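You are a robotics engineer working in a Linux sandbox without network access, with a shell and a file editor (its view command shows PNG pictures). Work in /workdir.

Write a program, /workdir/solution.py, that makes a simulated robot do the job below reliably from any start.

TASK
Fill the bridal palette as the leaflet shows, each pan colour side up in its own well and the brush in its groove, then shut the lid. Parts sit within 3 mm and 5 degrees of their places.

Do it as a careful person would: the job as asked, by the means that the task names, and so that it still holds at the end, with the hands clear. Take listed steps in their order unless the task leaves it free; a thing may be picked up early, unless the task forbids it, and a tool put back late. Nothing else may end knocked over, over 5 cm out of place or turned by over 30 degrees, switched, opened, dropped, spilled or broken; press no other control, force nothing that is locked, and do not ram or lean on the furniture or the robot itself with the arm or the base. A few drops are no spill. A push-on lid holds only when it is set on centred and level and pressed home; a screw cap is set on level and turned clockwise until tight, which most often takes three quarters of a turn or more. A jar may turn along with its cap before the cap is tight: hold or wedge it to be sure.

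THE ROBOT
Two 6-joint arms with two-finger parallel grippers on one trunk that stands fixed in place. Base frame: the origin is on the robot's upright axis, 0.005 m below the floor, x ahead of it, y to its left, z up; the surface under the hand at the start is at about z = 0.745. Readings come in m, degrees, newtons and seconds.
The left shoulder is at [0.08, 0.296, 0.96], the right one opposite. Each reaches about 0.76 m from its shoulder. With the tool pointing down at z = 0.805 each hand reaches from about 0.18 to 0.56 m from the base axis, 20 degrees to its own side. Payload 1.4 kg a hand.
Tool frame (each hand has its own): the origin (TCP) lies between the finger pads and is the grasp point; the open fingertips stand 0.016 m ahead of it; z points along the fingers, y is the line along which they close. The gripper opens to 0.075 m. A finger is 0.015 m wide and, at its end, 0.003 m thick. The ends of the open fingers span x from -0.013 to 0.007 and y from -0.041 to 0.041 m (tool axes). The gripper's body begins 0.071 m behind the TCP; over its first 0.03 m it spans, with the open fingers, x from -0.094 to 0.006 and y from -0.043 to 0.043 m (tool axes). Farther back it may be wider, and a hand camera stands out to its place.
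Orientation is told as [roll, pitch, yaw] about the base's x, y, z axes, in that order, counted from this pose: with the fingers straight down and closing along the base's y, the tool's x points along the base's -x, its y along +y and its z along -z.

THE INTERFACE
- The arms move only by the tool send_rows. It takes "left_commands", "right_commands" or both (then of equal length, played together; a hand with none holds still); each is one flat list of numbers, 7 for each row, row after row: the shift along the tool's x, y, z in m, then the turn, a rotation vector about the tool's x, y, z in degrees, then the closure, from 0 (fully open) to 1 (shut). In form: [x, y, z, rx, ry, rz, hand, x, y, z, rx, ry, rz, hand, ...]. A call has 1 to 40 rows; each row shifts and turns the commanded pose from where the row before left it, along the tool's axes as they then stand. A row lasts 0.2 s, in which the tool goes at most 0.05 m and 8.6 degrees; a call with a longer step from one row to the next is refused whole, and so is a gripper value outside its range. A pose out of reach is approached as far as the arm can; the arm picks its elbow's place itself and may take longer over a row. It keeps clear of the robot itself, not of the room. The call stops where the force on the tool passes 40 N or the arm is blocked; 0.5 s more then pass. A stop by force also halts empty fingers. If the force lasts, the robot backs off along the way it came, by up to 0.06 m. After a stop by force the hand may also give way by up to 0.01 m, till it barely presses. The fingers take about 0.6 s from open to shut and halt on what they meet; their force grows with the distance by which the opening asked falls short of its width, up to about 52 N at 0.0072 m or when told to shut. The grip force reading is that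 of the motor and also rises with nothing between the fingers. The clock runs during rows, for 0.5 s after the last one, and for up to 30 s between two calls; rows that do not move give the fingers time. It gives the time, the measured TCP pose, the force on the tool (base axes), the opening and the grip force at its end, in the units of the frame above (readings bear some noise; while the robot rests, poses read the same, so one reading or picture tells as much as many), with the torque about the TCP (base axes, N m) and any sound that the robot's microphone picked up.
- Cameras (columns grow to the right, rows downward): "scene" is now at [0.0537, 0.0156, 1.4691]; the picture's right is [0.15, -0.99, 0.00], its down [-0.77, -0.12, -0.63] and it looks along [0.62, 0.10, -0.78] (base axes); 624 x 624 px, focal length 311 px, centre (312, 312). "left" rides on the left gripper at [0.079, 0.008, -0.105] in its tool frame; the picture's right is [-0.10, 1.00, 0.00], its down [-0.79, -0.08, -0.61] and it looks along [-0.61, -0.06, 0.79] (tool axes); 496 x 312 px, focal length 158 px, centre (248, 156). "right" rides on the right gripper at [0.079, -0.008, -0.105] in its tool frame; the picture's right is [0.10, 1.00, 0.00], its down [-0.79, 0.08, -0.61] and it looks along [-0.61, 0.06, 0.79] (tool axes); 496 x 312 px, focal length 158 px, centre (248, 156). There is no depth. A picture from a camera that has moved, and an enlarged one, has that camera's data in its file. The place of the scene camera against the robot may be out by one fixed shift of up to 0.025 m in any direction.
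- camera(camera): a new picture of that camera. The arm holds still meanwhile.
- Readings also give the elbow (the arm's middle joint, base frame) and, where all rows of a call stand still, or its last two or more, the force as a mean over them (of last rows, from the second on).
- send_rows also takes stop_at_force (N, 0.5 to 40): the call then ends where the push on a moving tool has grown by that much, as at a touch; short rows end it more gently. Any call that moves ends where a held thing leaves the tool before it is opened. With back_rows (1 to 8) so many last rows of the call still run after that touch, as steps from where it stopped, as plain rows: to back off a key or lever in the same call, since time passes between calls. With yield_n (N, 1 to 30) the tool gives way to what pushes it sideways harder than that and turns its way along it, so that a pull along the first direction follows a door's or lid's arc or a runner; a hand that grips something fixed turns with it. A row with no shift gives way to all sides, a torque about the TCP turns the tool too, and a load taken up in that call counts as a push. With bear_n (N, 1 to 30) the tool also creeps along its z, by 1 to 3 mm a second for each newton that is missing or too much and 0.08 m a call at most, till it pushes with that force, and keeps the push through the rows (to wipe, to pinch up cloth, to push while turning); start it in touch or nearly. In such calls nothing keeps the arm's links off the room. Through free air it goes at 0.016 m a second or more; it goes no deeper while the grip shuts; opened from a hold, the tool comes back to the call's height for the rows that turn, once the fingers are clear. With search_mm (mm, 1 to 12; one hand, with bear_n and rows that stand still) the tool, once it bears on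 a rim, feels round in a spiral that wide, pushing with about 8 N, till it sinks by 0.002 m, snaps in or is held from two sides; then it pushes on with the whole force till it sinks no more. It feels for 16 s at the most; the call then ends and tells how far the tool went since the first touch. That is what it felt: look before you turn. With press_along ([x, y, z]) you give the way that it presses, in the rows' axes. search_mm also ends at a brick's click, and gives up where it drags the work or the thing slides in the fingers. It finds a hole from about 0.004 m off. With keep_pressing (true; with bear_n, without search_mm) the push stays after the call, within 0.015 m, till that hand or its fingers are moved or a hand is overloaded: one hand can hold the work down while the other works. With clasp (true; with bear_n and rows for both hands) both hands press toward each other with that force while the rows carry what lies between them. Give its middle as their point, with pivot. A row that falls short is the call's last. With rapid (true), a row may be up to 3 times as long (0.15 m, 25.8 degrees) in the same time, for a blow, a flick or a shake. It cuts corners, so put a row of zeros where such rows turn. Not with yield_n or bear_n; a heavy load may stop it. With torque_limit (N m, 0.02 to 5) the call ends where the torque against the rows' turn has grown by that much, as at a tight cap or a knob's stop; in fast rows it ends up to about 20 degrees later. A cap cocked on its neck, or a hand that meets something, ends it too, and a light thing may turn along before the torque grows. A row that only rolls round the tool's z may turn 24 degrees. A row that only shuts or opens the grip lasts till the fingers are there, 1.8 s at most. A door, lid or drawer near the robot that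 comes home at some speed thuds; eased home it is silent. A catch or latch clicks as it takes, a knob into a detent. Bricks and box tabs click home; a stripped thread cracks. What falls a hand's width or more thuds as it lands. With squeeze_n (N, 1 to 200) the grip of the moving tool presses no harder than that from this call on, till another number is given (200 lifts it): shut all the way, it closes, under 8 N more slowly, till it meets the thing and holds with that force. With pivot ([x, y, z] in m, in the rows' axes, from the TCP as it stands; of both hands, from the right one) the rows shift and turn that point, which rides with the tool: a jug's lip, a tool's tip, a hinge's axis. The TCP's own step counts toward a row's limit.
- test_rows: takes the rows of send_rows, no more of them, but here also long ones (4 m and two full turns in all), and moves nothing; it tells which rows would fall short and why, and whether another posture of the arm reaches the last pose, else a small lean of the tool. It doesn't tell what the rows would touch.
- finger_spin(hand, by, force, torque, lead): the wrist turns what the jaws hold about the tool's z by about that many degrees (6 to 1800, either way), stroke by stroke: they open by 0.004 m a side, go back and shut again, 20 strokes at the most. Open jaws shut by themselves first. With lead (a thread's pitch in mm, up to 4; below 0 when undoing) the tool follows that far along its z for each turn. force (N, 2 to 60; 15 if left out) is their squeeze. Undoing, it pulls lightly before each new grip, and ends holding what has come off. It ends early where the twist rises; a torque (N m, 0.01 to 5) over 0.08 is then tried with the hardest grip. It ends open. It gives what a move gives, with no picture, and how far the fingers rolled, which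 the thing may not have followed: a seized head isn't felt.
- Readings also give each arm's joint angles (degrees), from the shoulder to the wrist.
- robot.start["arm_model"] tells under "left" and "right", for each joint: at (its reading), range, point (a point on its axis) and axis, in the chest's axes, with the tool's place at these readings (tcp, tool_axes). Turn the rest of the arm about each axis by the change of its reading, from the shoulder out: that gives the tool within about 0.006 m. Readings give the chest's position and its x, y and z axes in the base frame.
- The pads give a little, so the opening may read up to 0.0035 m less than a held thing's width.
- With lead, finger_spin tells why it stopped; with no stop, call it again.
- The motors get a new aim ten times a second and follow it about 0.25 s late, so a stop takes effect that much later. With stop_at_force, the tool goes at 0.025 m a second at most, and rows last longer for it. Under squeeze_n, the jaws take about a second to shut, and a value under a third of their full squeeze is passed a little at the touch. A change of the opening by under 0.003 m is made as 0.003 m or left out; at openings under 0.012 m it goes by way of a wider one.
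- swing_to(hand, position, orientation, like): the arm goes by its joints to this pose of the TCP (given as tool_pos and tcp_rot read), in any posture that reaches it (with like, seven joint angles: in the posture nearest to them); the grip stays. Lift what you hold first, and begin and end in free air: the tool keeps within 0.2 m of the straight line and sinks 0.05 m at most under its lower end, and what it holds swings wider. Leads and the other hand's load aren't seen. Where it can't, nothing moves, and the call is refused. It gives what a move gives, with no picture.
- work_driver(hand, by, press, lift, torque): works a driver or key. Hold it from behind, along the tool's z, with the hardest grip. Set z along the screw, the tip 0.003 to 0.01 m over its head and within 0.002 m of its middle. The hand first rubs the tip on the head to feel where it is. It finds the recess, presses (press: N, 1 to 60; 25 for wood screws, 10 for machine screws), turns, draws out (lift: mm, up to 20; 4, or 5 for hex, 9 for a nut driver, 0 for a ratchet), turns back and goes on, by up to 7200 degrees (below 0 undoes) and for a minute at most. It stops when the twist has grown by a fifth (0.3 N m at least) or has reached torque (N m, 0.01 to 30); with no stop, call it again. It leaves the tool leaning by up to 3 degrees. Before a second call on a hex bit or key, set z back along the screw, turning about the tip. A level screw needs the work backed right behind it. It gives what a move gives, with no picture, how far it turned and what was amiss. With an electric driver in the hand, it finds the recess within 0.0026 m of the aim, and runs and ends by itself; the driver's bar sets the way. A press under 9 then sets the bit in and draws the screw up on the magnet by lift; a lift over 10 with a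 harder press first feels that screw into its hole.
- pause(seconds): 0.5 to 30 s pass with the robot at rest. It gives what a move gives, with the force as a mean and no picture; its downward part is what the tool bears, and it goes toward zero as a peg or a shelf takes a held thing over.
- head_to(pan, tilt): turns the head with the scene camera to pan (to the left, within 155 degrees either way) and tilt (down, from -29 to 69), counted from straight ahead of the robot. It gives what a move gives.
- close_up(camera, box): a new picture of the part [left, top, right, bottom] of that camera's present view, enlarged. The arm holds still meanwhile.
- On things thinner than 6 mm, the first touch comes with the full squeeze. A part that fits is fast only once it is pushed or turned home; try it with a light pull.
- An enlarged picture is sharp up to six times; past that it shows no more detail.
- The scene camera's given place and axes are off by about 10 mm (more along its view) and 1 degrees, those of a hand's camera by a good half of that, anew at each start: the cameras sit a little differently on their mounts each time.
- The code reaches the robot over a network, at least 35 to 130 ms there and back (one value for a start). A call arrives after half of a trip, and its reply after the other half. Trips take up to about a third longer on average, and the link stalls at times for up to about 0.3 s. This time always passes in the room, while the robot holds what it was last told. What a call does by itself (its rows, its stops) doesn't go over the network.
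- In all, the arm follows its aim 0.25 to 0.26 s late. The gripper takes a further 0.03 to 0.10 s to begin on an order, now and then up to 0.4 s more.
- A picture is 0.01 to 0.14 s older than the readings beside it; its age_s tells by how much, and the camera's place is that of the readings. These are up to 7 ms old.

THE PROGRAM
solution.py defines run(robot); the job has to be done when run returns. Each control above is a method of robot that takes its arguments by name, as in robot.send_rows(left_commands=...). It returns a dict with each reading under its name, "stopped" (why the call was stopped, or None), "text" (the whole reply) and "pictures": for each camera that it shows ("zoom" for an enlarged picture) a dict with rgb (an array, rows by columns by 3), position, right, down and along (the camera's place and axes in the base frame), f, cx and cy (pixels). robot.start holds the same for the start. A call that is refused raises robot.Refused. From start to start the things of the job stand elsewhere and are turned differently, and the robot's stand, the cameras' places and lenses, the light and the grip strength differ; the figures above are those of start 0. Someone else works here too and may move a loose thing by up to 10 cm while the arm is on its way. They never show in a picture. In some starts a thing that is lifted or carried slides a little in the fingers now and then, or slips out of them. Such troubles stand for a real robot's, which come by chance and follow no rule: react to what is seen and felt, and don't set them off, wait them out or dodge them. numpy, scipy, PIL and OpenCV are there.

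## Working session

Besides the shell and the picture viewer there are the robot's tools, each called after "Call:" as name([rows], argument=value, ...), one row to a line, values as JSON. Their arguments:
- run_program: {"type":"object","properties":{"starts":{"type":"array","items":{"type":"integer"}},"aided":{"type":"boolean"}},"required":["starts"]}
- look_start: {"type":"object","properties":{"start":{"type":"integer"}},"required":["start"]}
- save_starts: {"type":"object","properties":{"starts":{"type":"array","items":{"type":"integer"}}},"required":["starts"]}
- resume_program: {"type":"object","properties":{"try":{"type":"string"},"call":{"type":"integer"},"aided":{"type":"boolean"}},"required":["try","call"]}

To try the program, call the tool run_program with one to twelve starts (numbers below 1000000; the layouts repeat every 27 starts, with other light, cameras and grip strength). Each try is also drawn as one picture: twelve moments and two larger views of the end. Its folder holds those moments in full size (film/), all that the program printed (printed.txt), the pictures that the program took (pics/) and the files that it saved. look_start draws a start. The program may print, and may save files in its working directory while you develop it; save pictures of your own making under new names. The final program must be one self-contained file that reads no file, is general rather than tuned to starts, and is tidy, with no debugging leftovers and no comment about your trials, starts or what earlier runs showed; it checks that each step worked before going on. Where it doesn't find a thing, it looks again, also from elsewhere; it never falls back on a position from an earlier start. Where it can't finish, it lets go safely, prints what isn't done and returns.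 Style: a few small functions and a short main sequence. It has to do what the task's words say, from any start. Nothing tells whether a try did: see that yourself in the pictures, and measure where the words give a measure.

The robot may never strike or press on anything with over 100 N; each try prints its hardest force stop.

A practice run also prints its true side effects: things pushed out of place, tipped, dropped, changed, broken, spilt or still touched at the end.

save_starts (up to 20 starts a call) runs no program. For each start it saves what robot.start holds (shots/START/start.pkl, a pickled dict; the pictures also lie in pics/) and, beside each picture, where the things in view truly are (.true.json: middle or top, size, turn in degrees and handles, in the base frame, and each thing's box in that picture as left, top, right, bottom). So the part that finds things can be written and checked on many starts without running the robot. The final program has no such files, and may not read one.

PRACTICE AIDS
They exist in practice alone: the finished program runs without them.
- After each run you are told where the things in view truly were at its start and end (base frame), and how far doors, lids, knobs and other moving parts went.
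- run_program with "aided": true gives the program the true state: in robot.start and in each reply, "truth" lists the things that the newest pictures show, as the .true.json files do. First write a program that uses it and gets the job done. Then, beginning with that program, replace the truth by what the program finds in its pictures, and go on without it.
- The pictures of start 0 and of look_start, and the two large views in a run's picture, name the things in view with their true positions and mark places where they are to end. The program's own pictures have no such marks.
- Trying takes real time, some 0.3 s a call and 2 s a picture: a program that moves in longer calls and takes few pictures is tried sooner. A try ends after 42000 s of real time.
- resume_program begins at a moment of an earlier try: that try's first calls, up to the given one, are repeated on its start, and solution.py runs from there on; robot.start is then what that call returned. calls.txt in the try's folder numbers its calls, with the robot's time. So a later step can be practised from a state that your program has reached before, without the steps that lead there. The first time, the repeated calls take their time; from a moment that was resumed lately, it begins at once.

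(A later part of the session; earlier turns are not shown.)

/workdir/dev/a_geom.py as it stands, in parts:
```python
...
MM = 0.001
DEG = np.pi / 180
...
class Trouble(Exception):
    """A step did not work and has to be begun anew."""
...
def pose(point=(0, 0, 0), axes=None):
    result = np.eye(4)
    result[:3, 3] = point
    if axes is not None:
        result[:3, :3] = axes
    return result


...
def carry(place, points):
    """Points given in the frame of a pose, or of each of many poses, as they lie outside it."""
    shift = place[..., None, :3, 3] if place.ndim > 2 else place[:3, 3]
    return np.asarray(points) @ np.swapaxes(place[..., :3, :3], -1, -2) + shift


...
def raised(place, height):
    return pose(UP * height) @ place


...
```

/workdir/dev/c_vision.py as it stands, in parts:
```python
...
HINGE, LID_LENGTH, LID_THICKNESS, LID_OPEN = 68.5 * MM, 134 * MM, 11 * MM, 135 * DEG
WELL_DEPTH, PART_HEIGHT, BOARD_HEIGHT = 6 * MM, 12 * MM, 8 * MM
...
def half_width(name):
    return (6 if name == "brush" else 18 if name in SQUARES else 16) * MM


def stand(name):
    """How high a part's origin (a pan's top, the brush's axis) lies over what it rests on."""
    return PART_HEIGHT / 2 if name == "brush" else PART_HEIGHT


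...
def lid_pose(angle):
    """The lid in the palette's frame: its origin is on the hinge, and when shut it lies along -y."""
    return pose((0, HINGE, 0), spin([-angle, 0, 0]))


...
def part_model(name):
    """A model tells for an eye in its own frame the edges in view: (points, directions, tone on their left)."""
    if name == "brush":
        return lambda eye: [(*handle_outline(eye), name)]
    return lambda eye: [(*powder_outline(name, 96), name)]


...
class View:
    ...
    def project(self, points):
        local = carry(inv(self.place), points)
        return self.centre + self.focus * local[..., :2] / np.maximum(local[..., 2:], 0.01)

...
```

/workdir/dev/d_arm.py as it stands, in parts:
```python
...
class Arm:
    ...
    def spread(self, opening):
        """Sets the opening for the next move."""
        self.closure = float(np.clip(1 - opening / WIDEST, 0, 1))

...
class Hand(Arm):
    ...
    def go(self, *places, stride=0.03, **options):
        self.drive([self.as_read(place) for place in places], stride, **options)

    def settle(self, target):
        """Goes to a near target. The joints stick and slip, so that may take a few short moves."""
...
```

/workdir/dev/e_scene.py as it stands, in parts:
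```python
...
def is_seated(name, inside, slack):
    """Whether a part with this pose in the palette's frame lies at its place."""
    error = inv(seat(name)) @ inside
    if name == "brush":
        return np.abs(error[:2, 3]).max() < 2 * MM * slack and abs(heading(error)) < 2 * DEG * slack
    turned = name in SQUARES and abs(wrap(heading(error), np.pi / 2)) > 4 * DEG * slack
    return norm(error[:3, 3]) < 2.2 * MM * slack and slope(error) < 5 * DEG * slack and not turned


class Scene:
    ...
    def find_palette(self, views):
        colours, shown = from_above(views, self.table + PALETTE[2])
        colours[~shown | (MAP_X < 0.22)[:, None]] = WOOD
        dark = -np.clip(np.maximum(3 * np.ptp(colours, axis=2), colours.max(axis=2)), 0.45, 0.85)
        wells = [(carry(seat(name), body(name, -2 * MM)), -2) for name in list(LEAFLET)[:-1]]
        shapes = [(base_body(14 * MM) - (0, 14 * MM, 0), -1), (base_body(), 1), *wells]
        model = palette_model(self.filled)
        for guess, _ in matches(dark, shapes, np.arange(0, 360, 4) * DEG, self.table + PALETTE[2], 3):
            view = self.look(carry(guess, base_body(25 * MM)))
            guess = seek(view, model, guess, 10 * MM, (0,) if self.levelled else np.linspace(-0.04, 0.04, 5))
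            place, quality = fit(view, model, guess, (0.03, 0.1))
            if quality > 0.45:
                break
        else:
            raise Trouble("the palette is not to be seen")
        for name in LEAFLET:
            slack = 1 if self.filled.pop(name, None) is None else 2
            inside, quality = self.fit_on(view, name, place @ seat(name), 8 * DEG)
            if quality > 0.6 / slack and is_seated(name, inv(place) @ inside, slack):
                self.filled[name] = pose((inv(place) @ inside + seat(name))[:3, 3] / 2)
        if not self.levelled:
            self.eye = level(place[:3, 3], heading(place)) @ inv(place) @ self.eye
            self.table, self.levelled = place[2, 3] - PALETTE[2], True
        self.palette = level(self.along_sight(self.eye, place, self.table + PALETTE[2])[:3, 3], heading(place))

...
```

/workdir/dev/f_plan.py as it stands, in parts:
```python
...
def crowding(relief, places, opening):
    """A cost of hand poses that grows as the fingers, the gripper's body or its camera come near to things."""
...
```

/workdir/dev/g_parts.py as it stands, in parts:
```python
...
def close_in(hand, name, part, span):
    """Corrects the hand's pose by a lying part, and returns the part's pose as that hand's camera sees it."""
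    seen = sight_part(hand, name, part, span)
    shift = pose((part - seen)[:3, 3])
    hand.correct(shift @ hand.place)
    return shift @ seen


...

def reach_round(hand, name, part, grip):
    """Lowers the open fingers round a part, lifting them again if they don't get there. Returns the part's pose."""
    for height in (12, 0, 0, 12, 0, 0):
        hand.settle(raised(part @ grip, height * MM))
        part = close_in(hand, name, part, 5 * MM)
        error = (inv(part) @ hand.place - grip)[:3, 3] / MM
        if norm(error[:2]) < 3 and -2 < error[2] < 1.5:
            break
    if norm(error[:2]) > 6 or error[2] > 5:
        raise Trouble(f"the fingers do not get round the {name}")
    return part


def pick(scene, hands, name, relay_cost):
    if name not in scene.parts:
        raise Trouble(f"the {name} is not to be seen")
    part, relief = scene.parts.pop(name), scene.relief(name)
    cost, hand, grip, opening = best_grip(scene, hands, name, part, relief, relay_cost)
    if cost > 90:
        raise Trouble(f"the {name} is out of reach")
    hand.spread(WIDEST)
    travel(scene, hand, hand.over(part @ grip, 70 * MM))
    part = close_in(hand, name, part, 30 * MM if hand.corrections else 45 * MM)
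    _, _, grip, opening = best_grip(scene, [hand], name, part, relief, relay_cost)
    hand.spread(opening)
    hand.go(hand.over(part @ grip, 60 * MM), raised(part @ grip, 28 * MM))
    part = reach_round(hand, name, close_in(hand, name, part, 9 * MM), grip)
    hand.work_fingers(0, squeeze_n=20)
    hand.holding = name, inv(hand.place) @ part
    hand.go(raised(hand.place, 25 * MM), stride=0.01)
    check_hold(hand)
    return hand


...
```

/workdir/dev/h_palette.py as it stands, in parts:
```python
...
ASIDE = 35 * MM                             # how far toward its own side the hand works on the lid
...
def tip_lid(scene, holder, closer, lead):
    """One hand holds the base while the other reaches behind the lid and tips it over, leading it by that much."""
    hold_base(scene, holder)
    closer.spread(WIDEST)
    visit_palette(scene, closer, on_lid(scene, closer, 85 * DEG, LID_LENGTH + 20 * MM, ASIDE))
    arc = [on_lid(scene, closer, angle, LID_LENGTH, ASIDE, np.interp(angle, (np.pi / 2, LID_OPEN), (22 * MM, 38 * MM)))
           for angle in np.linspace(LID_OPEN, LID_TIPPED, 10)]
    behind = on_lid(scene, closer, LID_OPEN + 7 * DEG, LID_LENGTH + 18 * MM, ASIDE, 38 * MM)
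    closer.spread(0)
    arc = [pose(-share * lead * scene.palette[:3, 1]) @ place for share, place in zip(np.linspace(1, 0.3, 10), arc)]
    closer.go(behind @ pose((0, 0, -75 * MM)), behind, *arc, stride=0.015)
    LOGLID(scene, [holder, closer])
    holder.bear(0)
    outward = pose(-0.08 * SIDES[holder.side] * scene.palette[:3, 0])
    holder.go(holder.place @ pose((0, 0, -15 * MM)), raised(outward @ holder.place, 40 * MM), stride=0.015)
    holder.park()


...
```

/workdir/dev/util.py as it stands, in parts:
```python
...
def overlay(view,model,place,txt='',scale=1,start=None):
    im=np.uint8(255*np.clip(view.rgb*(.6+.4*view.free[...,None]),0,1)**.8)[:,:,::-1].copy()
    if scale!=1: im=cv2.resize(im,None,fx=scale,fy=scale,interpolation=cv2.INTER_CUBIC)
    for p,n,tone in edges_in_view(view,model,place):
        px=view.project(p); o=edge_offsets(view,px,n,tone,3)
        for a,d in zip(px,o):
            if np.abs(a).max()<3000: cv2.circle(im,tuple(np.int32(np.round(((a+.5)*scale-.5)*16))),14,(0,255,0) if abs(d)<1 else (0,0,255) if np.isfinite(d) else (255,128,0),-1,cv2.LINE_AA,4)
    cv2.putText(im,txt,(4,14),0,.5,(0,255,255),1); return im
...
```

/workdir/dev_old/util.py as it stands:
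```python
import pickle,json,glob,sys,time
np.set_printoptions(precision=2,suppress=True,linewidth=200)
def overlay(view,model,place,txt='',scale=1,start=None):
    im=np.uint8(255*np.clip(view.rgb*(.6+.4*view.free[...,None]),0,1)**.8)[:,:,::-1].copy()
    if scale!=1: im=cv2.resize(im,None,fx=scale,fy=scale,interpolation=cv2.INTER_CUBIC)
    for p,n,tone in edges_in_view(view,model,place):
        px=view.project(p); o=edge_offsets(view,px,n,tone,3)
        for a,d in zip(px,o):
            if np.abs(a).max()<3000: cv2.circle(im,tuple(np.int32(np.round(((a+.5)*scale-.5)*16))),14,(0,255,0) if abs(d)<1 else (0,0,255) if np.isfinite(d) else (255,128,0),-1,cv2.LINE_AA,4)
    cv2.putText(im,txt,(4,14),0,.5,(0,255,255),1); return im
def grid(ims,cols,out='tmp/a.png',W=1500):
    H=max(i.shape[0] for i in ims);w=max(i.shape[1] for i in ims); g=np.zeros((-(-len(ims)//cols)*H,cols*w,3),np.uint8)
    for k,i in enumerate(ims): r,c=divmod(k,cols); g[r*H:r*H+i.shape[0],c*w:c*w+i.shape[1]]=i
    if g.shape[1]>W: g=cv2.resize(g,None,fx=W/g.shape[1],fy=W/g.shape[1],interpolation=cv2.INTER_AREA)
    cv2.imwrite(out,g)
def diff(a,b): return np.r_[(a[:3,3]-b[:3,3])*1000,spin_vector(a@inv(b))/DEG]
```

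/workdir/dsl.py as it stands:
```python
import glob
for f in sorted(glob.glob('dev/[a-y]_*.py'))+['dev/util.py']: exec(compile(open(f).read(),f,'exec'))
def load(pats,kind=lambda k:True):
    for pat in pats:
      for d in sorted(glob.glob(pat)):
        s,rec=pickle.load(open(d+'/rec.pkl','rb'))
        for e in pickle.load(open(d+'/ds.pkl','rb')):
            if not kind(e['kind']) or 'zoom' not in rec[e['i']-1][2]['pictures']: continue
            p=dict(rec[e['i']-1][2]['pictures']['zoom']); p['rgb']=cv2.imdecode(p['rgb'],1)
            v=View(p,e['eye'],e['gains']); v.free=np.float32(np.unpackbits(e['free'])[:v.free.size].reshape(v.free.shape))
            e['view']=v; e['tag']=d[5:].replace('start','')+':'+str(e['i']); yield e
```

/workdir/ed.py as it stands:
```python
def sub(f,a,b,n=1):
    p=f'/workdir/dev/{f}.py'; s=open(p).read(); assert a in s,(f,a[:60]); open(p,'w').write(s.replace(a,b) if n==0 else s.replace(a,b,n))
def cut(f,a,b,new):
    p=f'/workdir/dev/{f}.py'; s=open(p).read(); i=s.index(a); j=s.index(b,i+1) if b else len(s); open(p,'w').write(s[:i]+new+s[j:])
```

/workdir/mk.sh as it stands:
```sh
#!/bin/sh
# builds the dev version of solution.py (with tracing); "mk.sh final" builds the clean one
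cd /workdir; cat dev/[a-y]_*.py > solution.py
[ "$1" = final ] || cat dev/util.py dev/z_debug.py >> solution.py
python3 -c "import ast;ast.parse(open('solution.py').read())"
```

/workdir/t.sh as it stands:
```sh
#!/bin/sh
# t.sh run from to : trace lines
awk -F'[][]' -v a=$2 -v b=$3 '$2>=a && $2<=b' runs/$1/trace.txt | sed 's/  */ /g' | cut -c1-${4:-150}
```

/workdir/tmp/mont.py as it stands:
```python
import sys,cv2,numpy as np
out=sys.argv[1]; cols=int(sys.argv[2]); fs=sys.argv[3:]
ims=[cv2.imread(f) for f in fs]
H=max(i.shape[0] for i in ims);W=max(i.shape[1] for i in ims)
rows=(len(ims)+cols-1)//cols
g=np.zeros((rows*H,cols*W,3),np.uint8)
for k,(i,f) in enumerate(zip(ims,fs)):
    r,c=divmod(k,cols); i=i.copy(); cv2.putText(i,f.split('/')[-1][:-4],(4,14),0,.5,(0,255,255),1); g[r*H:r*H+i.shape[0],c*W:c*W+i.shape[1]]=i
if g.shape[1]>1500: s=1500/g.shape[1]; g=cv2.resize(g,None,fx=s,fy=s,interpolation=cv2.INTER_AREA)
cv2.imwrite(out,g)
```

```bash
cd /workdir && ./t.sh 020_start10 329 356 130; rm -f tmp/a.png; python3 tmp/mont.py tmp/a.png 3 runs/020_start10/d331_*.jpg runs/020_start10/d33[3-9]_*.jpg runs/020_start10/d34[0-9]_*.jpg runs/020_start10/d355*
```

```text
[329] survey pal [0.375, -0.101, 0.745] -90.17 missing [] filled 8 [('pink', [-0.3, -0.1], 0)] TRUE pink [0.1 0.1 0. ] 0
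[329] PART brush
[329] travel right [0.49, -0.441, 0.802] yaw -2 lean 21 strain 0.01
[331] part q 1.00 corr [ -5.6 -14. -0.5 0. 0.8 0.2] tilt 0.8 tip [-2.57 14.09 66.89]
[333] part q 1.00 corr [-0.7 -1.6 0.2 0. 0.8 -0.2] tilt 1.6 tip [-10.53 4.05 24.11]
[335] part q 0.90 corr [ 0.2 -0.8 -0.3 -0. -0.1 -0. ] tilt 1.5 tip [-11.17 0.15 9.7 ]
[339] part q 0.84 corr [ 0.5 2.6 -0.7 0. 0.1 0.2] tilt 1.6 tip [-8.93 -1.28 3.96]
[343] part q 0.87 corr [ 0.3 0.4 -0.3 -0. -0. -0. ] tilt 1.6 tip [-9.07 -1.28 4.11]
[347] part q 0.97 corr [-0.2 0.2 1.1 -0. 0. -0.1] tilt 1.6 tip [-12.04 0.47 5.94]
[351] part q 0.86 corr [ 0.2 0.1 -1.3 -0. -0.1 0. ] tilt 1.5 tip [-9.36 0.54 4.24]
[355] part q 0.87 corr [ 0. -0.4 0.2 0. -0. 0. ] tilt 1.5 tip [-9.25 0.52 4.07]
[355] TROUBLE the fingers do not get round the brush
```

View /workdir/tmp/a.png

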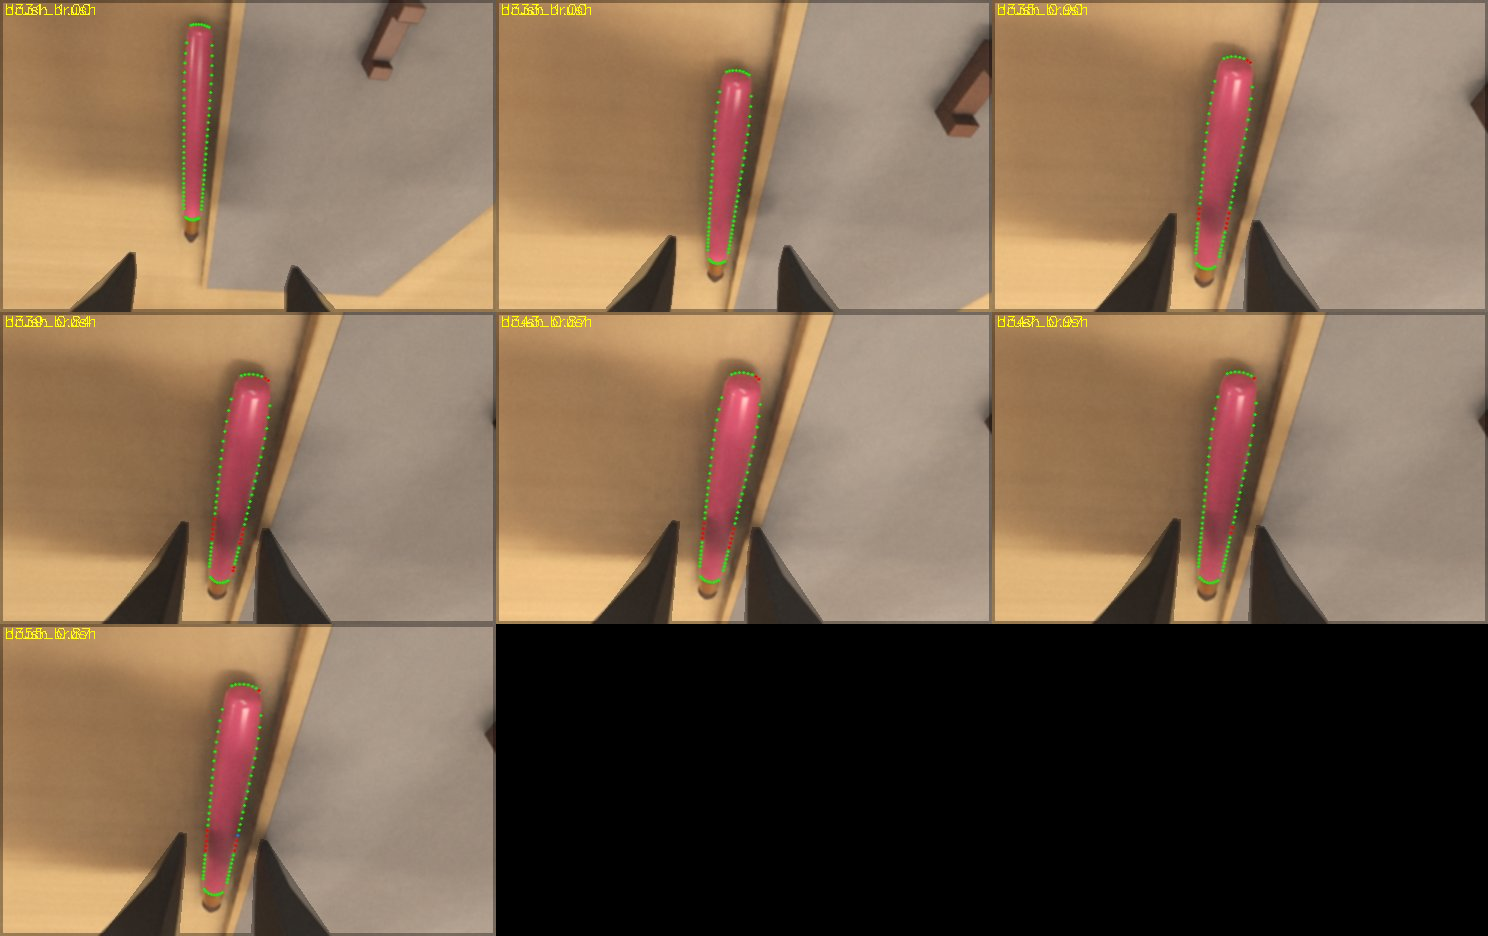

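```bash
cd /workdir && ./t.sh 020_start8 417 445 130 | tail -5; cat tmp/seat.py | head -30; ./t.sh 020_start11 360 452 170 | grep -v 'pal q'
```

```text
[433] part q 0.87 corr [-0.1 -0.2 -0.1 0.2 0. 0. ] tilt 1.7 tip [-0.62 12.53 4.59]
[436] part q 0.90 corr [ 0.9 0.6 1.8 -0.2 -0. 0.1] tilt 1.5 tip [-0.81 9.64 7.48]
[440] part q 0.84 corr [ 1. 1.8 -1.9 0. -0. 0.3] tilt 1.5 tip [0.61 7.06 4.55]
[444] part q 0.84 corr [ 0.4 0.4 -0.2 0.2 0. -0. ] tilt 1.7 tip [0.63 7.06 4.47]
[444] TROUBLE the fingers do not get round the brush
# re-evaluates the scene camera's seated check against the truth: seat.py NAME|all runs...
import sys; sys.path.insert(0,'.')
from dsl import *
tr=lambda *a:None
def pic(r): p=dict(r['pictures']['zoom']); p['rgb']=cv2.imdecode(p['rgb'],1); return p
for d in sys.argv[2:]:
    s,rec=pickle.load(open(d+'/rec.pkl','rb'))
    class R: start=s
    sc=Scene(R); L=open(d+'/trace.txt').read().split('\n'); prev=None
    for l in L:
        if ' survey ' not in l or 'TRUE' not in l: continue
        i=int(l[1:l.index(']')]); n=l.split('TRUE')[1].split()[0]; T=np.array(l.split('TRUE')[1].split('[')[1].split(']')[0].split(),float)
        if sys.argv[1] not in(n,'all') or norm(T)>15: continue
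        r=rec[i-1][2]; p=pic(r); v=View(p,camera_pose(p),sc.camera.gains); t=[x for x in r['truth'] if x['name']=='bridal palette'][0]
        P=level(np.array(t['centre'])+UP*.008,t['yaw']*DEG); k=int(l.split('filled')[1].split()[0])
        m=palette_model({x:seat(x) for x in list(LEAFLET)[:k]})
        P=seek(v,m,P,.04,np.linspace(-.04,.04,5)); P,q=fit(v,m,P,(.03,.1))
        X,qq=sc.fit_on(v,n,P@seat(n),8*DEG); e=inv(P@seat(n))@X
        print(d[9:],i,n,f'{q:.2f} {qq:.2f}',diff(e,pose()).round(1),is_seated(n,inv(P)@X),'TRUE',T)
[360] survey pal [0.377, -0.002, 0.787] -87.44 missing [] filled 9 [('brush', [0.3, -0.4], 0)] TRUE brush [ 0. -1.1 0. ] 10
[360] LID
[360] travel left [0.349, 0.067, 0.847] yaw -42 lean 20 strain 0.01
[368] travel right [0.444, -0.034, 0.941] yaw 35 lean 13 strain 0.26
[372] lid [([0.383, -0.028, 0.748], -81.0, 0), 135.0] [-81. -32. -1.] [ 33. 9. 100.] 13.10 0.40 
[381] NOTE lid score 0.30 [79.15 -2.1 0. 0. 0. 4. ]
[386] NOTE lid score 0.30 [79.15 -2.1 0. 0. 0. 4. ]
[386] TROUBLE the lid is still open
[389] survey pal [0.385, -0.015, 0.787] -81.69 missing [] filled 9 [('brush', [-0.7, -0.7], 0)] TRUE brush [-1.8 0.6 0. ] 15
[389] LID
[389] travel left [0.35, 0.051, 0.847] yaw -37 lean 20 strain 0.00
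[397] travel right [0.456, -0.04, 0.941] yaw 33 lean 14 strain 0.24
[401] lid [([0.393, -0.036, 0.748], -76.0, 0), 135.0] [-82. -35. -1.] [34. 5. 99.] 12.60 0.30 
[410] NOTE lid score 0.31 [70.78 9.04 0. 0. 0. -2. ]
[415] NOTE lid score 0.31 [70.78 9.04 0. 0. 0. -2. ]
[415] TROUBLE the lid is still open
[418] survey pal [0.395, -0.024, 0.787] -76.23 missing [] filled 9 [('brush', [-0.7, -0.8], 0)] TRUE brush [-2.1 -0. 0. ] 43
[418] LID
[418] travel right [0.387, -0.098, 0.847] yaw 59 lean 20 strain 0.05
[427] travel left [0.451, 0.026, 0.941] yaw -35 lean 18 strain 0.26
[432] lid [([0.393, -0.036, 0.748], -76.0, 0), 56.6] [ 85. -35. -4.] [-31. 16. 106.] 13.90 1.60 
[441] NOTE lid score 0.90 [-0.8 -0.12 0. 0. 0. 0. ]
[446] lid [([0.393, -0.036, 0.748], -76.0, 0), 2.0] [ -1. -51. 23.] [ -1. -51. 23.] 10.10 10.10 
[447] NOTE click
[448] lid [([0.393, -0.036, 0.748], -76.0, 0), ([0.392, -0.036, 0.767], None, None)] [ -1. -52. 18.] [ -1. -52. 18.] 16.60 16.60 click
[452] NOTE lid score 0.91 [0. 0. 0. 0. 0. 0.]
```

```bash
cd /workdir && ./t.sh 020_start11 360 372 170 | grep 'pal q'; ./t.sh 020_start11 418 432 170 | grep 'pal q'; grep mount runs/020_start11/trace.txt; cat rd.py | head -20; python3 rd.py 020_start11 right 368 373; rm -f tmp/a.png; python3 tmp/mont.py tmp/a.png 3 runs/020_start11/d370_*.jpg runs/020_start11/d399_*.jpg runs/020_start11/d429_*.jpg; ls runs/020_start11/ | grep -v jpg
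```

```text
[362] pal q 0.61 corr [ 3.4 0.7 -1. 0. -0.2 -0.6] 
[364] pal q 0.68 corr [-5.4 2.2 4.8 1.1 -0.4 0.1] 
[370] pal q 0.77 corr [-0.4 0. 0.1 0.6 -0.3 0.5] 
[420] pal q 0.74 corr [ 4.9 1.9 -3.1 0.5 1.7 0.6] 
[422] pal q 0.72 corr [-3.8 4.5 -1.8 0.2 0.1 -0.6] 
[429] pal q 0.67 corr [-1.6 -2.3 1.3 0.5 -0.7 -0.1] 
[3] mount left [-6.71 -1.13 13.8 ]
[6] mount right [ 7.58  3.22 -8.84]
# python3 rd.py run side from to
import pickle,sys
s,rec=pickle.load(open(sys.argv[1]+'/rec.pkl','rb')); h=sys.argv[2]
for i in range(int(sys.argv[3])-1,int(sys.argv[4])):
    k,a,r=rec[i]
    if h+'_tool_pos' in r: print(i+1,k,r['time'],*[r[h+x] for x in('_tool_pos','_tcp_rot','_contact_force','_opening','_gripper_force')])
calls.txt
ds.pkl
film
film.png
pics
printed.txt
rec.pkl
se.pkl
solution.py
trace.txtTraceback (most recent call last):
  File "/workdir/rd.py", line 3, in <module>
    s,rec=pickle.load(open(sys.argv[1]+'/rec.pkl','rb')); h=sys.argv[2]
                      ~~~~^^^^^^^^^^^^^^^^^^^^^^^^^^^^^
FileNotFoundError: [Errno 2] No such file or directory: '020_start11/rec.pkl'
```

View /workdir/tmp/a.png

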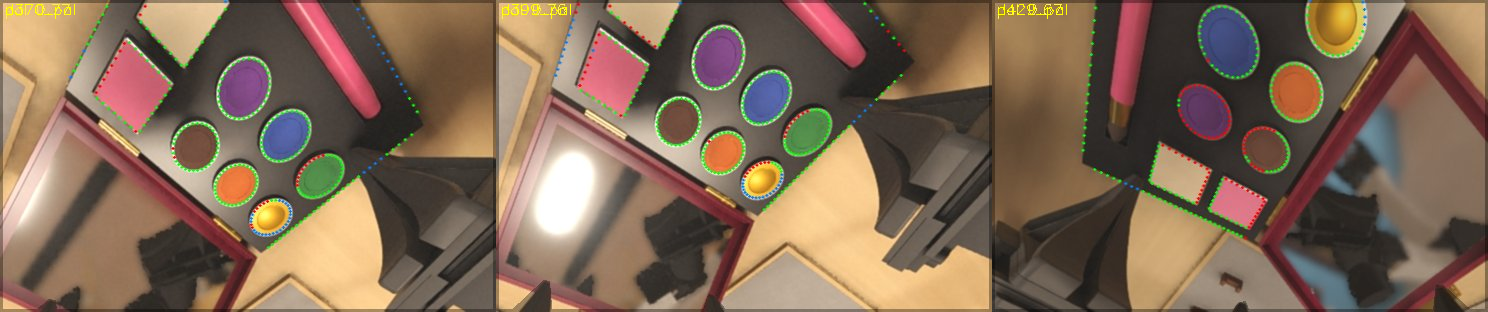

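```bash
cd /workdir && sed -i 's/is_seated(n,inv(P)@X)/is_seated(n,inv(P)@X,1)/' tmp/seat.py && python3 tmp/seat.py brush runs/020_start{8,9,11} runs/019_* runs/016_* | cut -c1-130
```

```text
start8 417 brush 0.78 0.57 [-0.3  0.7 -0.  -0.7 -0.   0. ] True TRUE [-0.1 -0.   0. ]
start8 449 brush 0.79 0.57 [-0.4  0.7 -0.  -0.5 -0.1 -0. ] True TRUE [-0.1 -0.   0. ]
start8 478 brush 0.79 0.60 [-0.7  0.7 -0.  -0.6 -0.   0.1] True TRUE [-0.1 -0.   0. ]
start8 491 brush 0.82 0.57 [-0.5  0.6 -0.  -0.6 -0.1 -0. ] True TRUE [-0.1 -0.   0. ]
start8 520 brush 0.82 0.59 [-0.8  0.4 -0.  -0.5 -0.1 -0.3] True TRUE [-0.1 -0.   0. ]
start8 551 brush 0.83 0.57 [-0.8  0.5 -0.  -0.6 -0.1 -0.2] True TRUE [-1.1 -0.   0. ]
start8 580 brush 0.81 0.57 [-0.6  0.6 -0.  -0.5 -0.1 -0.1] True TRUE [-0.1 -0.   0. ]
start8 613 brush 0.81 0.57 [-0.7  0.4 -0.  -0.5 -0.1 -0.2] True TRUE [-0.1 -0.   0. ]
start8 626 brush 0.82 0.61 [-0.3 -0.2  0.  -0.5 -0.1 -0. ] True TRUE [-0.1 -0.   0. ]
start9 401 brush 0.78 0.81 [-0.7 -0.6 -0.   0.4 -0.3  0.1] True TRUE [-1.4  0.   0. ]
start11 360 brush 0.70 0.67 [ 0.5 -0.6  0.  -0.  -0.5 -0.7] True TRUE [ 0.  -1.1  0. ]
start11 389 brush 0.79 0.77 [-1.6 -1.1 -0.   0.3 -0.2 -0.8] True TRUE [-1.8  0.6  0. ]
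start11 418 brush 0.87 0.90 [-1.2 -1.4 -0.   0.1 -0.2 -0.1] True TRUE [-2.1 -0.   0. ]
start2 661 brush 0.68 0.59 [-0.   0.5  0.   0.2  1.7  1.1] True TRUE [ 0.4  0.  -1. ]
start2 674 brush 0.69 0.57 [-0.1  0.5  0.   0.2  1.7  1.2] True TRUE [ 0.4  0.  -1. ]
start2 726 brush 0.68 0.70 [-1.4  0.2  0.   0.2  1.7  1.8] True TRUE [-1.6 -0.  -1. ]
start2 759 brush 0.67 0.69 [-1.5  0.2  0.   0.2  1.8  1.8] True TRUE [-1.6 -0.  -1. ]
start2 790 brush 0.67 0.69 [-1.5  0.2  0.   0.2  1.8  1.8] True TRUE [-1.6 -0.  -1. ]
start2 803 brush 0.68 0.71 [-1.6 -0.7  0.  -0.   1.8  1.1] True TRUE [-1.6 -0.  -1. ]
start3 397 brush 0.73 0.60 [ 0.4 -0.5  0.  -0.7 -0.5 -0.2] True TRUE [ 0.6 -1.   0. ]
start5 486 brush 0.78 0.60 [ 1.7  0.2  0.   0.5 -0.5 -0.3] True TRUE [2.  0.2 0. ]
start5 533 brush 0.76 0.90 [ 0.9 -0.9  0.   0.6 -0.6  0.3] True TRUE [ 0.8 -0.6  0. ]
start6 502 brush 0.74 0.64 [ 1.7  0.3 -0.   0.3  0.3 -0. ] True TRUE [ 1.4 -0.3  0. ]
start1 549 brush 0.79 0.66 [-1.6  0.  -0.   0.7 -0.6  0.5] True TRUE [-1.6 -0.   0. ]
start6 559 brush 0.72 0.90 [ 0.2 -0.8 -0.   1.3  0.1  0.2] True TRUE [-0.3 -1.3  0. ]
```

```bash
cd /workdir && python3 tmp/seat.py all runs/020_start{8,9,10,11} runs/019_* | awk '$3!="brush" && /True/{print $3,$5}' | sort -k2 -n | head -6 | tr '\n' ' '; python3 - <<'E'
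from ed import *
cut('g_parts','def reach_round','def pick','''def reach_round(hand, name, part, grip, relief):
    """Lowers the open fingers round a part, and returns its pose.

    Fingers that land on something beside the part draw it away from that, and then come down anew.
    """
    for count, height in enumerate((12, 0, 0, 0) * 2):
        hand.settle(raised(part @ grip, height * MM))
        part = close_in(hand, name, part, 5 * MM)
        error = (inv(part) @ hand.place - grip)[:3, 3]
        if norm(error[:2]) < 3 * MM and -2 * MM < error[2] < (1.5 if count % 4 < 3 else 4) * MM:
            break
        if count % 4 == 2 and error[2] > 4 * MM:
            asides = np.array([part @ grip @ pose((0, aside * MM, 0)) for aside in (0, -7, 7)])
            part = asides[np.argmin(crowding(relief, asides, hand.opening) + (0, 0.1, 0.1))] @ inv(grip)
            hand.spread(2 * half_width(name) + 6 * MM)
    if norm(error[:2]) > 6 * MM or error[2] + grip[2, 3] > PART_HEIGHT - stand(name):
        raise Trouble(f"the fingers do not get round the {name}")
    return part


''')
sub('g_parts','close_in(hand, name, part, 9 * MM), grip)','close_in(hand, name, part, 9 * MM), grip, relief)')
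sub('e_scene','quality > 0.6 / slack and','quality > (0.4 if name == "brush" else 0.6) / slack and')
sub('e_scene','return np.abs(error[:2, 3]).max() < 2 * MM * slack and','return np.all(np.abs(error[:2, 3]) < np.array([2.4, 2]) * MM * slack) and')
sub('h_palette','LID_OPEN + 7 * DEG, LID_LENGTH + 18 * MM','LID_OPEN + 11 * DEG, LID_LENGTH + 28 * MM')
sub('h_palette','''    closer.go(behind @ pose((0, 0, -75 * MM)), behind, *arc, stride=0.015)
''','''    closer.go(behind @ pose((0, 0, -90 * MM)))
    closer.go(behind, *arc, stride=0.015)
''')
sub('h_palette','LID_LENGTH + 28 * MM, ASIDE, 38 * MM)','LID_LENGTH + 28 * MM, ASIDE, 33 * MM)')
E
./mk.sh; python3 - <<'E'
exec(open('/workdir/dsl.py').read().replace("'dev/","'/workdir/dev/"))
for a,r in((7,18),(11,28)):
    p=carry(lid_pose(LID_OPEN+a*DEG),(0,-LID_LENGTH-r*MM,LID_THICKNESS))[1:]-(HINGE,0)
    for lean in(20,30,40):
        n=np.array([np.cos(lean*DEG),np.sin(lean*DEG)]); print(a,lean,p*1000,(p-np.array([[.0948,.0948],[.1025,.087]]))@n*1000)
E
```

```text
cream 0.88 cream 0.88 cream 0.90 cream 0.93 cream 0.95 cream 0.96 7 20 [126.55  84.91] [26.45 21.89]
7 30 [126.55  84.91] [22.55 19.78]
7 40 [126.55  84.91] [17.97 17.08]
11 20 [140.46  81.47] [38.34 33.77]
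11 30 [140.46  81.47] [32.87 30.11]
11 40 [140.46  81.47] [26.41 25.52]
```

Call:
run_program(starts=[10,4,7,12,13], aided=true)

```text
start 10: the program ran to its end; ended at 727 s after 501 calls; force stops 0; side effects: none; picture: runs/021_start10/film.png
truly, at the start (base frame, m): bridal palette middle [0.514, -0.112, 0.738], turned -87.0 degrees; eyeshadow pan middle [0.502, -0.312, 0.744], turned 131.0 degrees; eyeshadow pan middle [0.479, 0.029, 0.744], turned -85.0 degrees; eyeshadow pan middle [0.516, -0.377, 0.744], turned -166.0 degrees; eyeshadow pan middle [0.531, 0.159, 0.744], turned 130.0 degrees; eyeshadow pan middle [0.54, 0.056, 0.744], turned 0.0 degrees; eyeshadow pan middle [0.612, 0.14, 0.744], turned 157.0 degrees; blusher pan middle [0.593, 0.032, 0.744], turned 109.0 degrees; highlighter pan middle [0.432, -0.337, 0.744], turned 31.0 degrees; eyeshadow brush middle [0.493, -0.45, 0.736], turned -3.0 degrees; pan board middle [0.534, 0.107, 0.734], turned -90.0 degrees; brush board middle [0.516, -0.344, 0.741], turned -92.0 degrees; palette lid middle [0.638, -0.106, 0.789], turned to 135.0 degrees (shut 0.0, open 135.0)
truly, at the end (base frame, m): bridal palette middle [0.377, -0.107, 0.738], turned -91.0 degrees; eyeshadow pan middle [0.416, -0.036, 0.746], turned -178.0 degrees; eyeshadow pan middle [0.416, -0.078, 0.746], turned -68.0 degrees; eyeshadow pan middle [0.415, -0.121, 0.746], turned -136.0 degrees; eyeshadow pan middle [0.375, -0.035, 0.746], turned 99.0 degrees; eyeshadow pan middle [0.374, -0.077, 0.746], turned 10.0 degrees; eyeshadow pan middle [0.373, -0.119, 0.746], turned 128.0 degrees; blusher pan middle [0.414, -0.173, 0.746], turned -1.0 degrees; highlighter pan middle [0.37, -0.172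, 0.746], turned 89.0 degrees; eyeshadow brush middle [0.329, -0.107, 0.747], turned -91.0 degrees; brush board middle [0.516, -0.344, 0.741], turned -92.0 degrees; palette lid middle [0.376, -0.107, 0.757], turned to -0.0 degrees (shut 0.0, open 135.0)
truly, parts that move: palette lid turns from 0 (shut) to 135 (open) degrees: 135 at the start, -0 to 135 on the way, -0 at the end
The palette is filled and its lid is shut.

start 4: the program ran to its end; ended at 552 s after 398 calls; force stops 0; side effects: none; picture: runs/021_start4/film.png
truly, at the start (base frame, m): bridal palette middle [0.464, -0.093, 0.758], turned -96.0 degrees; eyeshadow pan middle [0.496, -0.33, 0.764], turned -92.0 degrees; eyeshadow pan middle [0.498, 0.188, 0.764], turned 10.0 degrees; eyeshadow pan middle [0.509, -0.239, 0.764], turned 89.0 degrees; eyeshadow pan middle [0.492, 0.08, 0.764], turned -62.0 degrees; eyeshadow pan middle [0.433, 0.173, 0.764], turned 96.0 degrees; eyeshadow pan middle [0.42, 0.12, 0.764], turned 10.0 degrees; blusher pan middle [0.585, 0.099, 0.764], turned 84.0 degrees; highlighter pan middle [0.445, -0.379, 0.764], turned -10.0 degrees; eyeshadow brush middle [0.417, -0.253, 0.763], turned 146.0 degrees; palette lid middle [0.588, -0.107, 0.808], turned to 135.0 degrees (shut 0.0, open 135.0); brush board middle [0.488, -0.323, 0.76], turned -89.0 degrees; pan board middle [0.5, 0.15, 0.754], turned -85.0 degrees
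truly, at the end (base frame, m): bridal palette middle [0.372, -0.071, 0.758], turned -89.0 degrees; eyeshadow pan middle [0.409, 0.002, 0.766], turned -31.0 degrees; eyeshadow pan middle [0.411, -0.082, 0.766], turned 108.0 degrees; eyeshadow pan middle [0.367, 0.002, 0.766], turned -30.0 degrees; eyeshadow pan middle [0.368, -0.041, 0.766], turned 66.0 degrees; eyeshadow pan middle [0.369, -0.082, 0.766], turned 48.0 degrees; eyeshadow brush middle [0.324, -0.07, 0.766], turned -89.0 degrees; brush board middle [0.488, -0.323, 0.76], turned -89.0 degrees; pan board middle [0.5, 0.15, 0.754], turned -85.0 degrees
truly, parts that move: palette lid turns from 0 (shut) to 135 (open) degrees: 135 at the start, -0 to 135 on the way, -0 at the end
The palette is filled and its lid is shut.

start 7: the program ran to its end; ended at 570 s after 402 calls; force stops 0; side effects: none; picture: runs/021_start7/film.png
truly, at the start (base frame, m): bridal palette middle [0.516, 0.018, 0.74], turned -89.0 degrees; eyeshadow pan middle [0.535, -0.221, 0.746], turned 13.0 degrees; eyeshadow pan middle [0.446, 0.306, 0.746], turned 178.0 degrees; eyeshadow pan middle [0.522, -0.304, 0.746], turned -67.0 degrees; eyeshadow pan middle [0.548, 0.26, 0.746], turned -55.0 degrees; eyeshadow pan middle [0.615, 0.224, 0.746], turned -68.0 degrees; eyeshadow pan middle [0.479, 0.233, 0.746], turned -165.0 degrees; blusher pan middle [0.555, 0.19, 0.746], turned -150.0 degrees; highlighter pan middle [0.635, -0.262, 0.746], turned -11.0 degrees; eyeshadow brush middle [0.477, -0.128, 0.746], turned -20.0 degrees; pan board middle [0.539, 0.25, 0.736], turned -93.0 degrees; brush board middle [0.559, -0.21, 0.743], turned -89.0 degrees
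truly, at the end (base frame, m): bridal palette middle [0.389, 0.022, 0.74], turned -89.0 degrees; eyeshadow pan middle [0.425, 0.095, 0.748], turned 52.0 degrees; eyeshadow pan middle [0.426, 0.053, 0.748], turned 147.0 degrees; eyeshadow pan middle [0.427, 0.011, 0.748], turned -22.0 degrees; eyeshadow pan middle [0.383, 0.094, 0.748], turned -84.0 degrees; eyeshadow pan middle [0.384, 0.052, 0.748], turned -96.0 degrees; eyeshadow pan middle [0.385, 0.01, 0.748], turned 175.0 degrees; blusher pan middle [0.429, -0.042, 0.748], turned -89.0 degrees; highlighter pan middle [0.385, -0.042, 0.748], turned 1.0 degrees; eyeshadow brush middle [0.341, 0.02, 0.748], turned -89.0 degrees; pan board middle [0.539, 0.25, 0.736], turned -93.0 degrees; brush board middle [0.56, -0.211, 0.743], turned -89.0 degrees
truly, parts that move: palette lid turns from 0 (shut) to 135 (open) degrees: 135 at the start, -0 to 135 on the way, -0 at the end
The palette is filled and its lid is shut.

start 12: the program ran to its end; ended at 642 s after 449 calls; force stops 0; side effects: none; picture: runs/021_start12/film.png
truly, at the start (base frame, m): bridal palette middle [0.488, -0.147, 0.751], turned -102.0 degrees; eyeshadow pan middle [0.496, -0.341, 0.757], turned 24.0 degrees; eyeshadow pan middle [0.528, 0.055, 0.757], turned -91.0 degrees; eyeshadow pan middle [0.429, -0.327, 0.757], turned 128.0 degrees; eyeshadow pan middle [0.614, 0.028, 0.757], turned 10.0 degrees; eyeshadow pan middle [0.456, 0.148, 0.757], turned 117.0 degrees; eyeshadow pan middle [0.452, 0.071, 0.757], turned 108.0 degrees; blusher pan middle [0.54, 0.123, 0.757], turned 64.0 degrees; highlighter pan middle [0.456, -0.495, 0.754], turned -171.0 degrees; eyeshadow brush middle [0.525, -0.4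, 0.757], turned -12.0 degrees; brush board middle [0.467, -0.389, 0.753], turned -103.0 degrees; palette lid middle [0.609, -0.173, 0.801], turned to 135.0 degrees (shut 0.0, open 135.0)
truly, at the end (base frame, m): bridal palette middle [0.393, -0.115, 0.751], turned -89.0 degrees; eyeshadow pan middle [0.43, -0.085, 0.759], turned -82.0 degrees; eyeshadow pan middle [0.387, -0.044, 0.759], turned 0.0 degrees; eyeshadow pan middle [0.389, -0.086, 0.759], turned 89.0 degrees; eyeshadow pan middle [0.389, -0.127, 0.759], turned 86.0 degrees; blusher pan middle [0.431, -0.18, 0.759], turned 1.0 degrees; brush board middle [0.467, -0.389, 0.753], turned -103.0 degrees; palette lid middle [0.392, -0.115, 0.769], turned to -0.0 degrees (shut 0.0, open 135.0)
truly, parts that move: palette lid turns from 0 (shut) to 135 (open) degrees: 135 at the start, -0 to 135 on the way, -0 at the end
The palette is filled and its lid is shut.

start 13: the program ran to its end; ended at 834 s after 643 calls; force stops 0; side effects: none; picture: runs/021_start13/film.png
truly, at the start (base frame, m): bridal palette middle [0.476, -0.097, 0.751], turned -100.0 degrees; eyeshadow pan middle [0.408, -0.261, 0.757], turned 98.0 degrees; eyeshadow pan middle [0.551, 0.13, 0.757], turned -93.0 degrees; eyeshadow pan middle [0.528, -0.414, 0.757], turned 64.0 degrees; eyeshadow pan middle [0.62, 0.15, 0.757], turned 165.0 degrees; eyeshadow pan middle [0.566, 0.182, 0.757], turned -139.0 degrees; eyeshadow pan middle [0.531, 0.05, 0.757], turned 26.0 degrees; blusher pan middle [0.452, 0.158, 0.757], turned -132.0 degrees; highlighter pan middle [0.452, -0.399, 0.757], turned 31.0 degrees; eyeshadow brush middle [0.606, -0.335, 0.757], turned 83.0 degrees; brush board middle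 [0.484, -0.331, 0.754], turned -96.0 degrees; palette lid middle [0.599, -0.119, 0.801], turned to 135.0 degrees (shut 0.0, open 135.0); pan board middle [0.535, 0.128, 0.747], turned -95.0 degrees; palette leaflet middle [0.767, -0.138, 0.876], turned -95.0 degrees
truly, at the end (base frame, m): bridal palette middle [0.379, -0.079, 0.751], turned -90.0 degrees; eyeshadow pan middle [0.416, -0.007, 0.759], turned 97.0 degrees; eyeshadow pan middle [0.416, -0.049, 0.759], turned -81.0 degrees; eyeshadow pan middle [0.416, -0.091, 0.759], turned 94.0 degrees; eyeshadow pan middle [0.375, -0.007, 0.759], turned 117.0 degrees; eyeshadow pan middle [0.374, -0.049, 0.759], turned -179.0 degrees; eyeshadow pan middle [0.375, -0.092, 0.759], turned 57.0 degrees; blusher pan middle [0.416, -0.144, 0.759], turned -180.0 degrees; highlighter pan middle [0.372, -0.145, 0.759], turned 1.0 degrees; eyeshadow brush middle [0.606, -0.335, 0.757], turned 83.0 degrees; brush board middle [0.484, -0.331, 0.754], turned -96.0 degrees
truly, parts that move: palette lid turns from 0 (shut) to 135 (open) degrees: 135 at the start, 135 to 135 on the way, 135 at the end
Not done: the pink is not laid in, the brush is not laid in, the lid is not shut. Last trouble: the brush is out of reach.
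```

```bash
cd /workdir; python3 sm.py runs/021_* | cut -c1-170
```

```text
== runs/021_start10
[9] DRAW to [0.37, -0.096] -90.00 R12 -> 0  [0.376, -0.101, 0.745] -90.20 
[275] pink L40 DOWN L38 -> 7  
[305] pink R16 R15 -> 7  TRUE pink [4.1 0.2 4. ] 11
[389] brush R21 DOWN R24 -> 8  
[466] LID L20 R11 lid score 0.78  click lid score 0.78  | plain: 37 29 30 33 31 51 35 43 33
== runs/021_start12
[9] DRAW to [0.37, -0.126] -90.00 R0 -> 0  [0.372, -0.123, 0.784] -89.88 
[223] cream R23 R14 -> 6  TRUE cream [-1.3 -0.1 3. ] 10
[291] pink L18 DOWN L15 -> 7  
[360] brush R15 DOWN R13 -> 8  
[418] LID L20 R11 lid score 0.79  click lid score 0.85  | plain: 31 32 31 29 33 38 35 39 36
== runs/021_start13
[13] DRAW to [0.37, -0.08] -90.00 R4 -> 0  [0.372, -0.08, 0.778] -90.11 
[64] orange L22 !![68] the orange is not where it was -> 1  TRUE brown [-0.4 -1.2 0. ] 0
[283] pink R31 R27 -> 7  TRUE pink [-1.2 -0. 0. ] 0
[325] pink R20 R14 -> 7  TRUE pink [-0.2 1. 0. ] 0
[358] pink R24 R14 -> 7  TRUE pink [-1.2 -0. 0. ] 0
 elsewhere -> 7  TRUE pink [-1.2 -0. 0. ] 0
[408] pink R23 R14 -> 7  TRUE pink [-1.2 -0. 0. ] 0
[455] pink R24 R15 -> 7  TRUE pink [-0.2 -0. 0. ] 0
[493] brush !![493] the brush is out of reach -> 7  TRUE pink [-0.2 -0. 0. ] 0
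[496] brush !![496] the brush is out of reach -> 7  TRUE pink [-0.2 -0. 0. ] 0
[499] brush !![499] the brush is out of reach -> 7  TRUE pink [-0.2 -0. 0. ] 0
 elsewhere -> 7  TRUE pink [-0.2 -0. 0. ] 0
[515] brush !![515] the brush is out of reach -> 7  TRUE pink [-0.2 -0. 0. ] 0
[518] brush !![518] the brush is out of reach -> 7  TRUE pink [-0.2 -0. 0. ] 0
[521] pink R24 R14 -> 7  TRUE pink [-0.2 1. 0. ] 0
[565] pink R23 R15 -> 7  TRUE pink [ 0.8 -0. 0. ] 0
 elsewhere -> 7  TRUE pink [ 0.8 -0. 0. ] 0
[611] pink R23 R14 | plain: 31 32 30 35 31 43 39
== runs/021_start4
[9] DRAW to [0.37, -0.078] -90.00 R4 -> 0  [0.371, -0.074, 0.781] -90.81 
[222] cream R13 !![226] the cream is not where it was -> 6  TRUE green [-1.1 1.3 0. ] 0
[231] cream R13 !![235] the cream is not where it was -> 6  TRUE green [-1.1 1.3 0. ] 0
[240] cream R13 !![244] the cream is not where it was -> 6  TRUE green [-1.1 1.3 0. ] 0
 elsewhere -> 6  TRUE green [-1.1 1.3 0. ] 0
[333] brush R15 R12 -> 9  TRUE brush [-2.3 -1. 0. ] 11
[364] LID L20 R11 lid score 0.80  click lid score 0.83  | plain: 31 33 30 33 29 37 33 38
== runs/021_start7
[9] DRAW to [0.37, 0.015] -90.00 L12 -> 0  [0.376, 0.019, 0.775] -89.28 
[306] brush L24 !![325] the brush is not in the fingers -> 8  TRUE pink [-0.5 0.9 0. ] 0
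[370] LID R20 L13 lid score 0.89  click lid score 0.91  | plain: 32 31 31 32 41 36 39 35 40
```

```bash
cd /workdir && python3 tmp/seat.py pink runs/021_start13 | head -4| cut -c1-130; cat >> tmp/seat.py <<'E'
        IMS=globals().setdefault('IMS',[]); c=np.int32(v.project(X[:3,3])*3); IMS.append(overlay(v,part_model(n),X,scale=3)[max(0,c[1]-156):c[1]+156,max(0,c[0]-248):c[0]+248])
cv2.imwrite('tmp/s.png',IMS[0])
E
python3 tmp/seat.py pink runs/021_start13 >/dev/null; rm -f tmp/a.png; python3 tmp/mont.py tmp/a.png 3 tmp/s.png runs/021_start4/d226_*.jpg runs/021_start4/d235_*.jpg runs/021_start13/d068_*.jpg  runs/020_start11/d171_*.jpg runs/021_start7/d32[0-5]_*.jpg; ./t.sh 021_start7 306 326
```

```text
start13 325 pink 0.74 1.00 [-0.8  0.4 -0.   6.1 -0.8  0.1] False TRUE [-1.2 -0.   0. ]
start13 358 pink 0.73 0.98 [-0.2  0.4  0.   6.1 -0.7  0.2] False TRUE [-0.2  1.   0. ]
start13 395 pink 0.74 0.99 [-0.8 -0.3 -0.   6.1 -0.7  0.1] False TRUE [-1.2 -0.   0. ]
start13 408 pink 0.77 0.98 [-0.9 -0.2 -0.   5.3 -0.3  0.5] False TRUE [-1.2 -0.   0. ]
[306] survey pal [0.376, 0.019, 0.775] -89.09 missing [] filled 8 [('pink', [-0.2, 0.3], 0)] TRUE pink [-0.5 0.9 0. ] 0
[306] PART brush
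[306] travel left [0.421, -0.116, 0.84] yaw -20 lean 24 strain 0.51
[308] part q 1.00 corr [ 4.8 -3. -4.8 -0.8 -2.3 0.4] tilt 2.5 tip [-48.95 14.89 74.59]
[310] part q 0.93 corr [2. 2.8 4. 0.4 1.2 0.3] tilt 1.2 tip [-25.98 4.79 21.53]
[314] part q 0.86 corr [-3. -2.2 1.3 0.2 0.7 -0.2] tilt 0.5 tip [-20.88 8.86 6.62]
[318] part q 0.76 corr [-0.7 -0.6 -0.3 0. 0.1 -0.2] tilt 0.4 tip [-21.72 7.91 -1.32]
[322] part q 0.77 corr [-0.4 0. 0.4 0.1 0.2 0. ] tilt 0.2 tip [-21.64 7.5 -1.64]
[325] hold 0.00 None 
[325] TROUBLE the brush is not in the fingers
```

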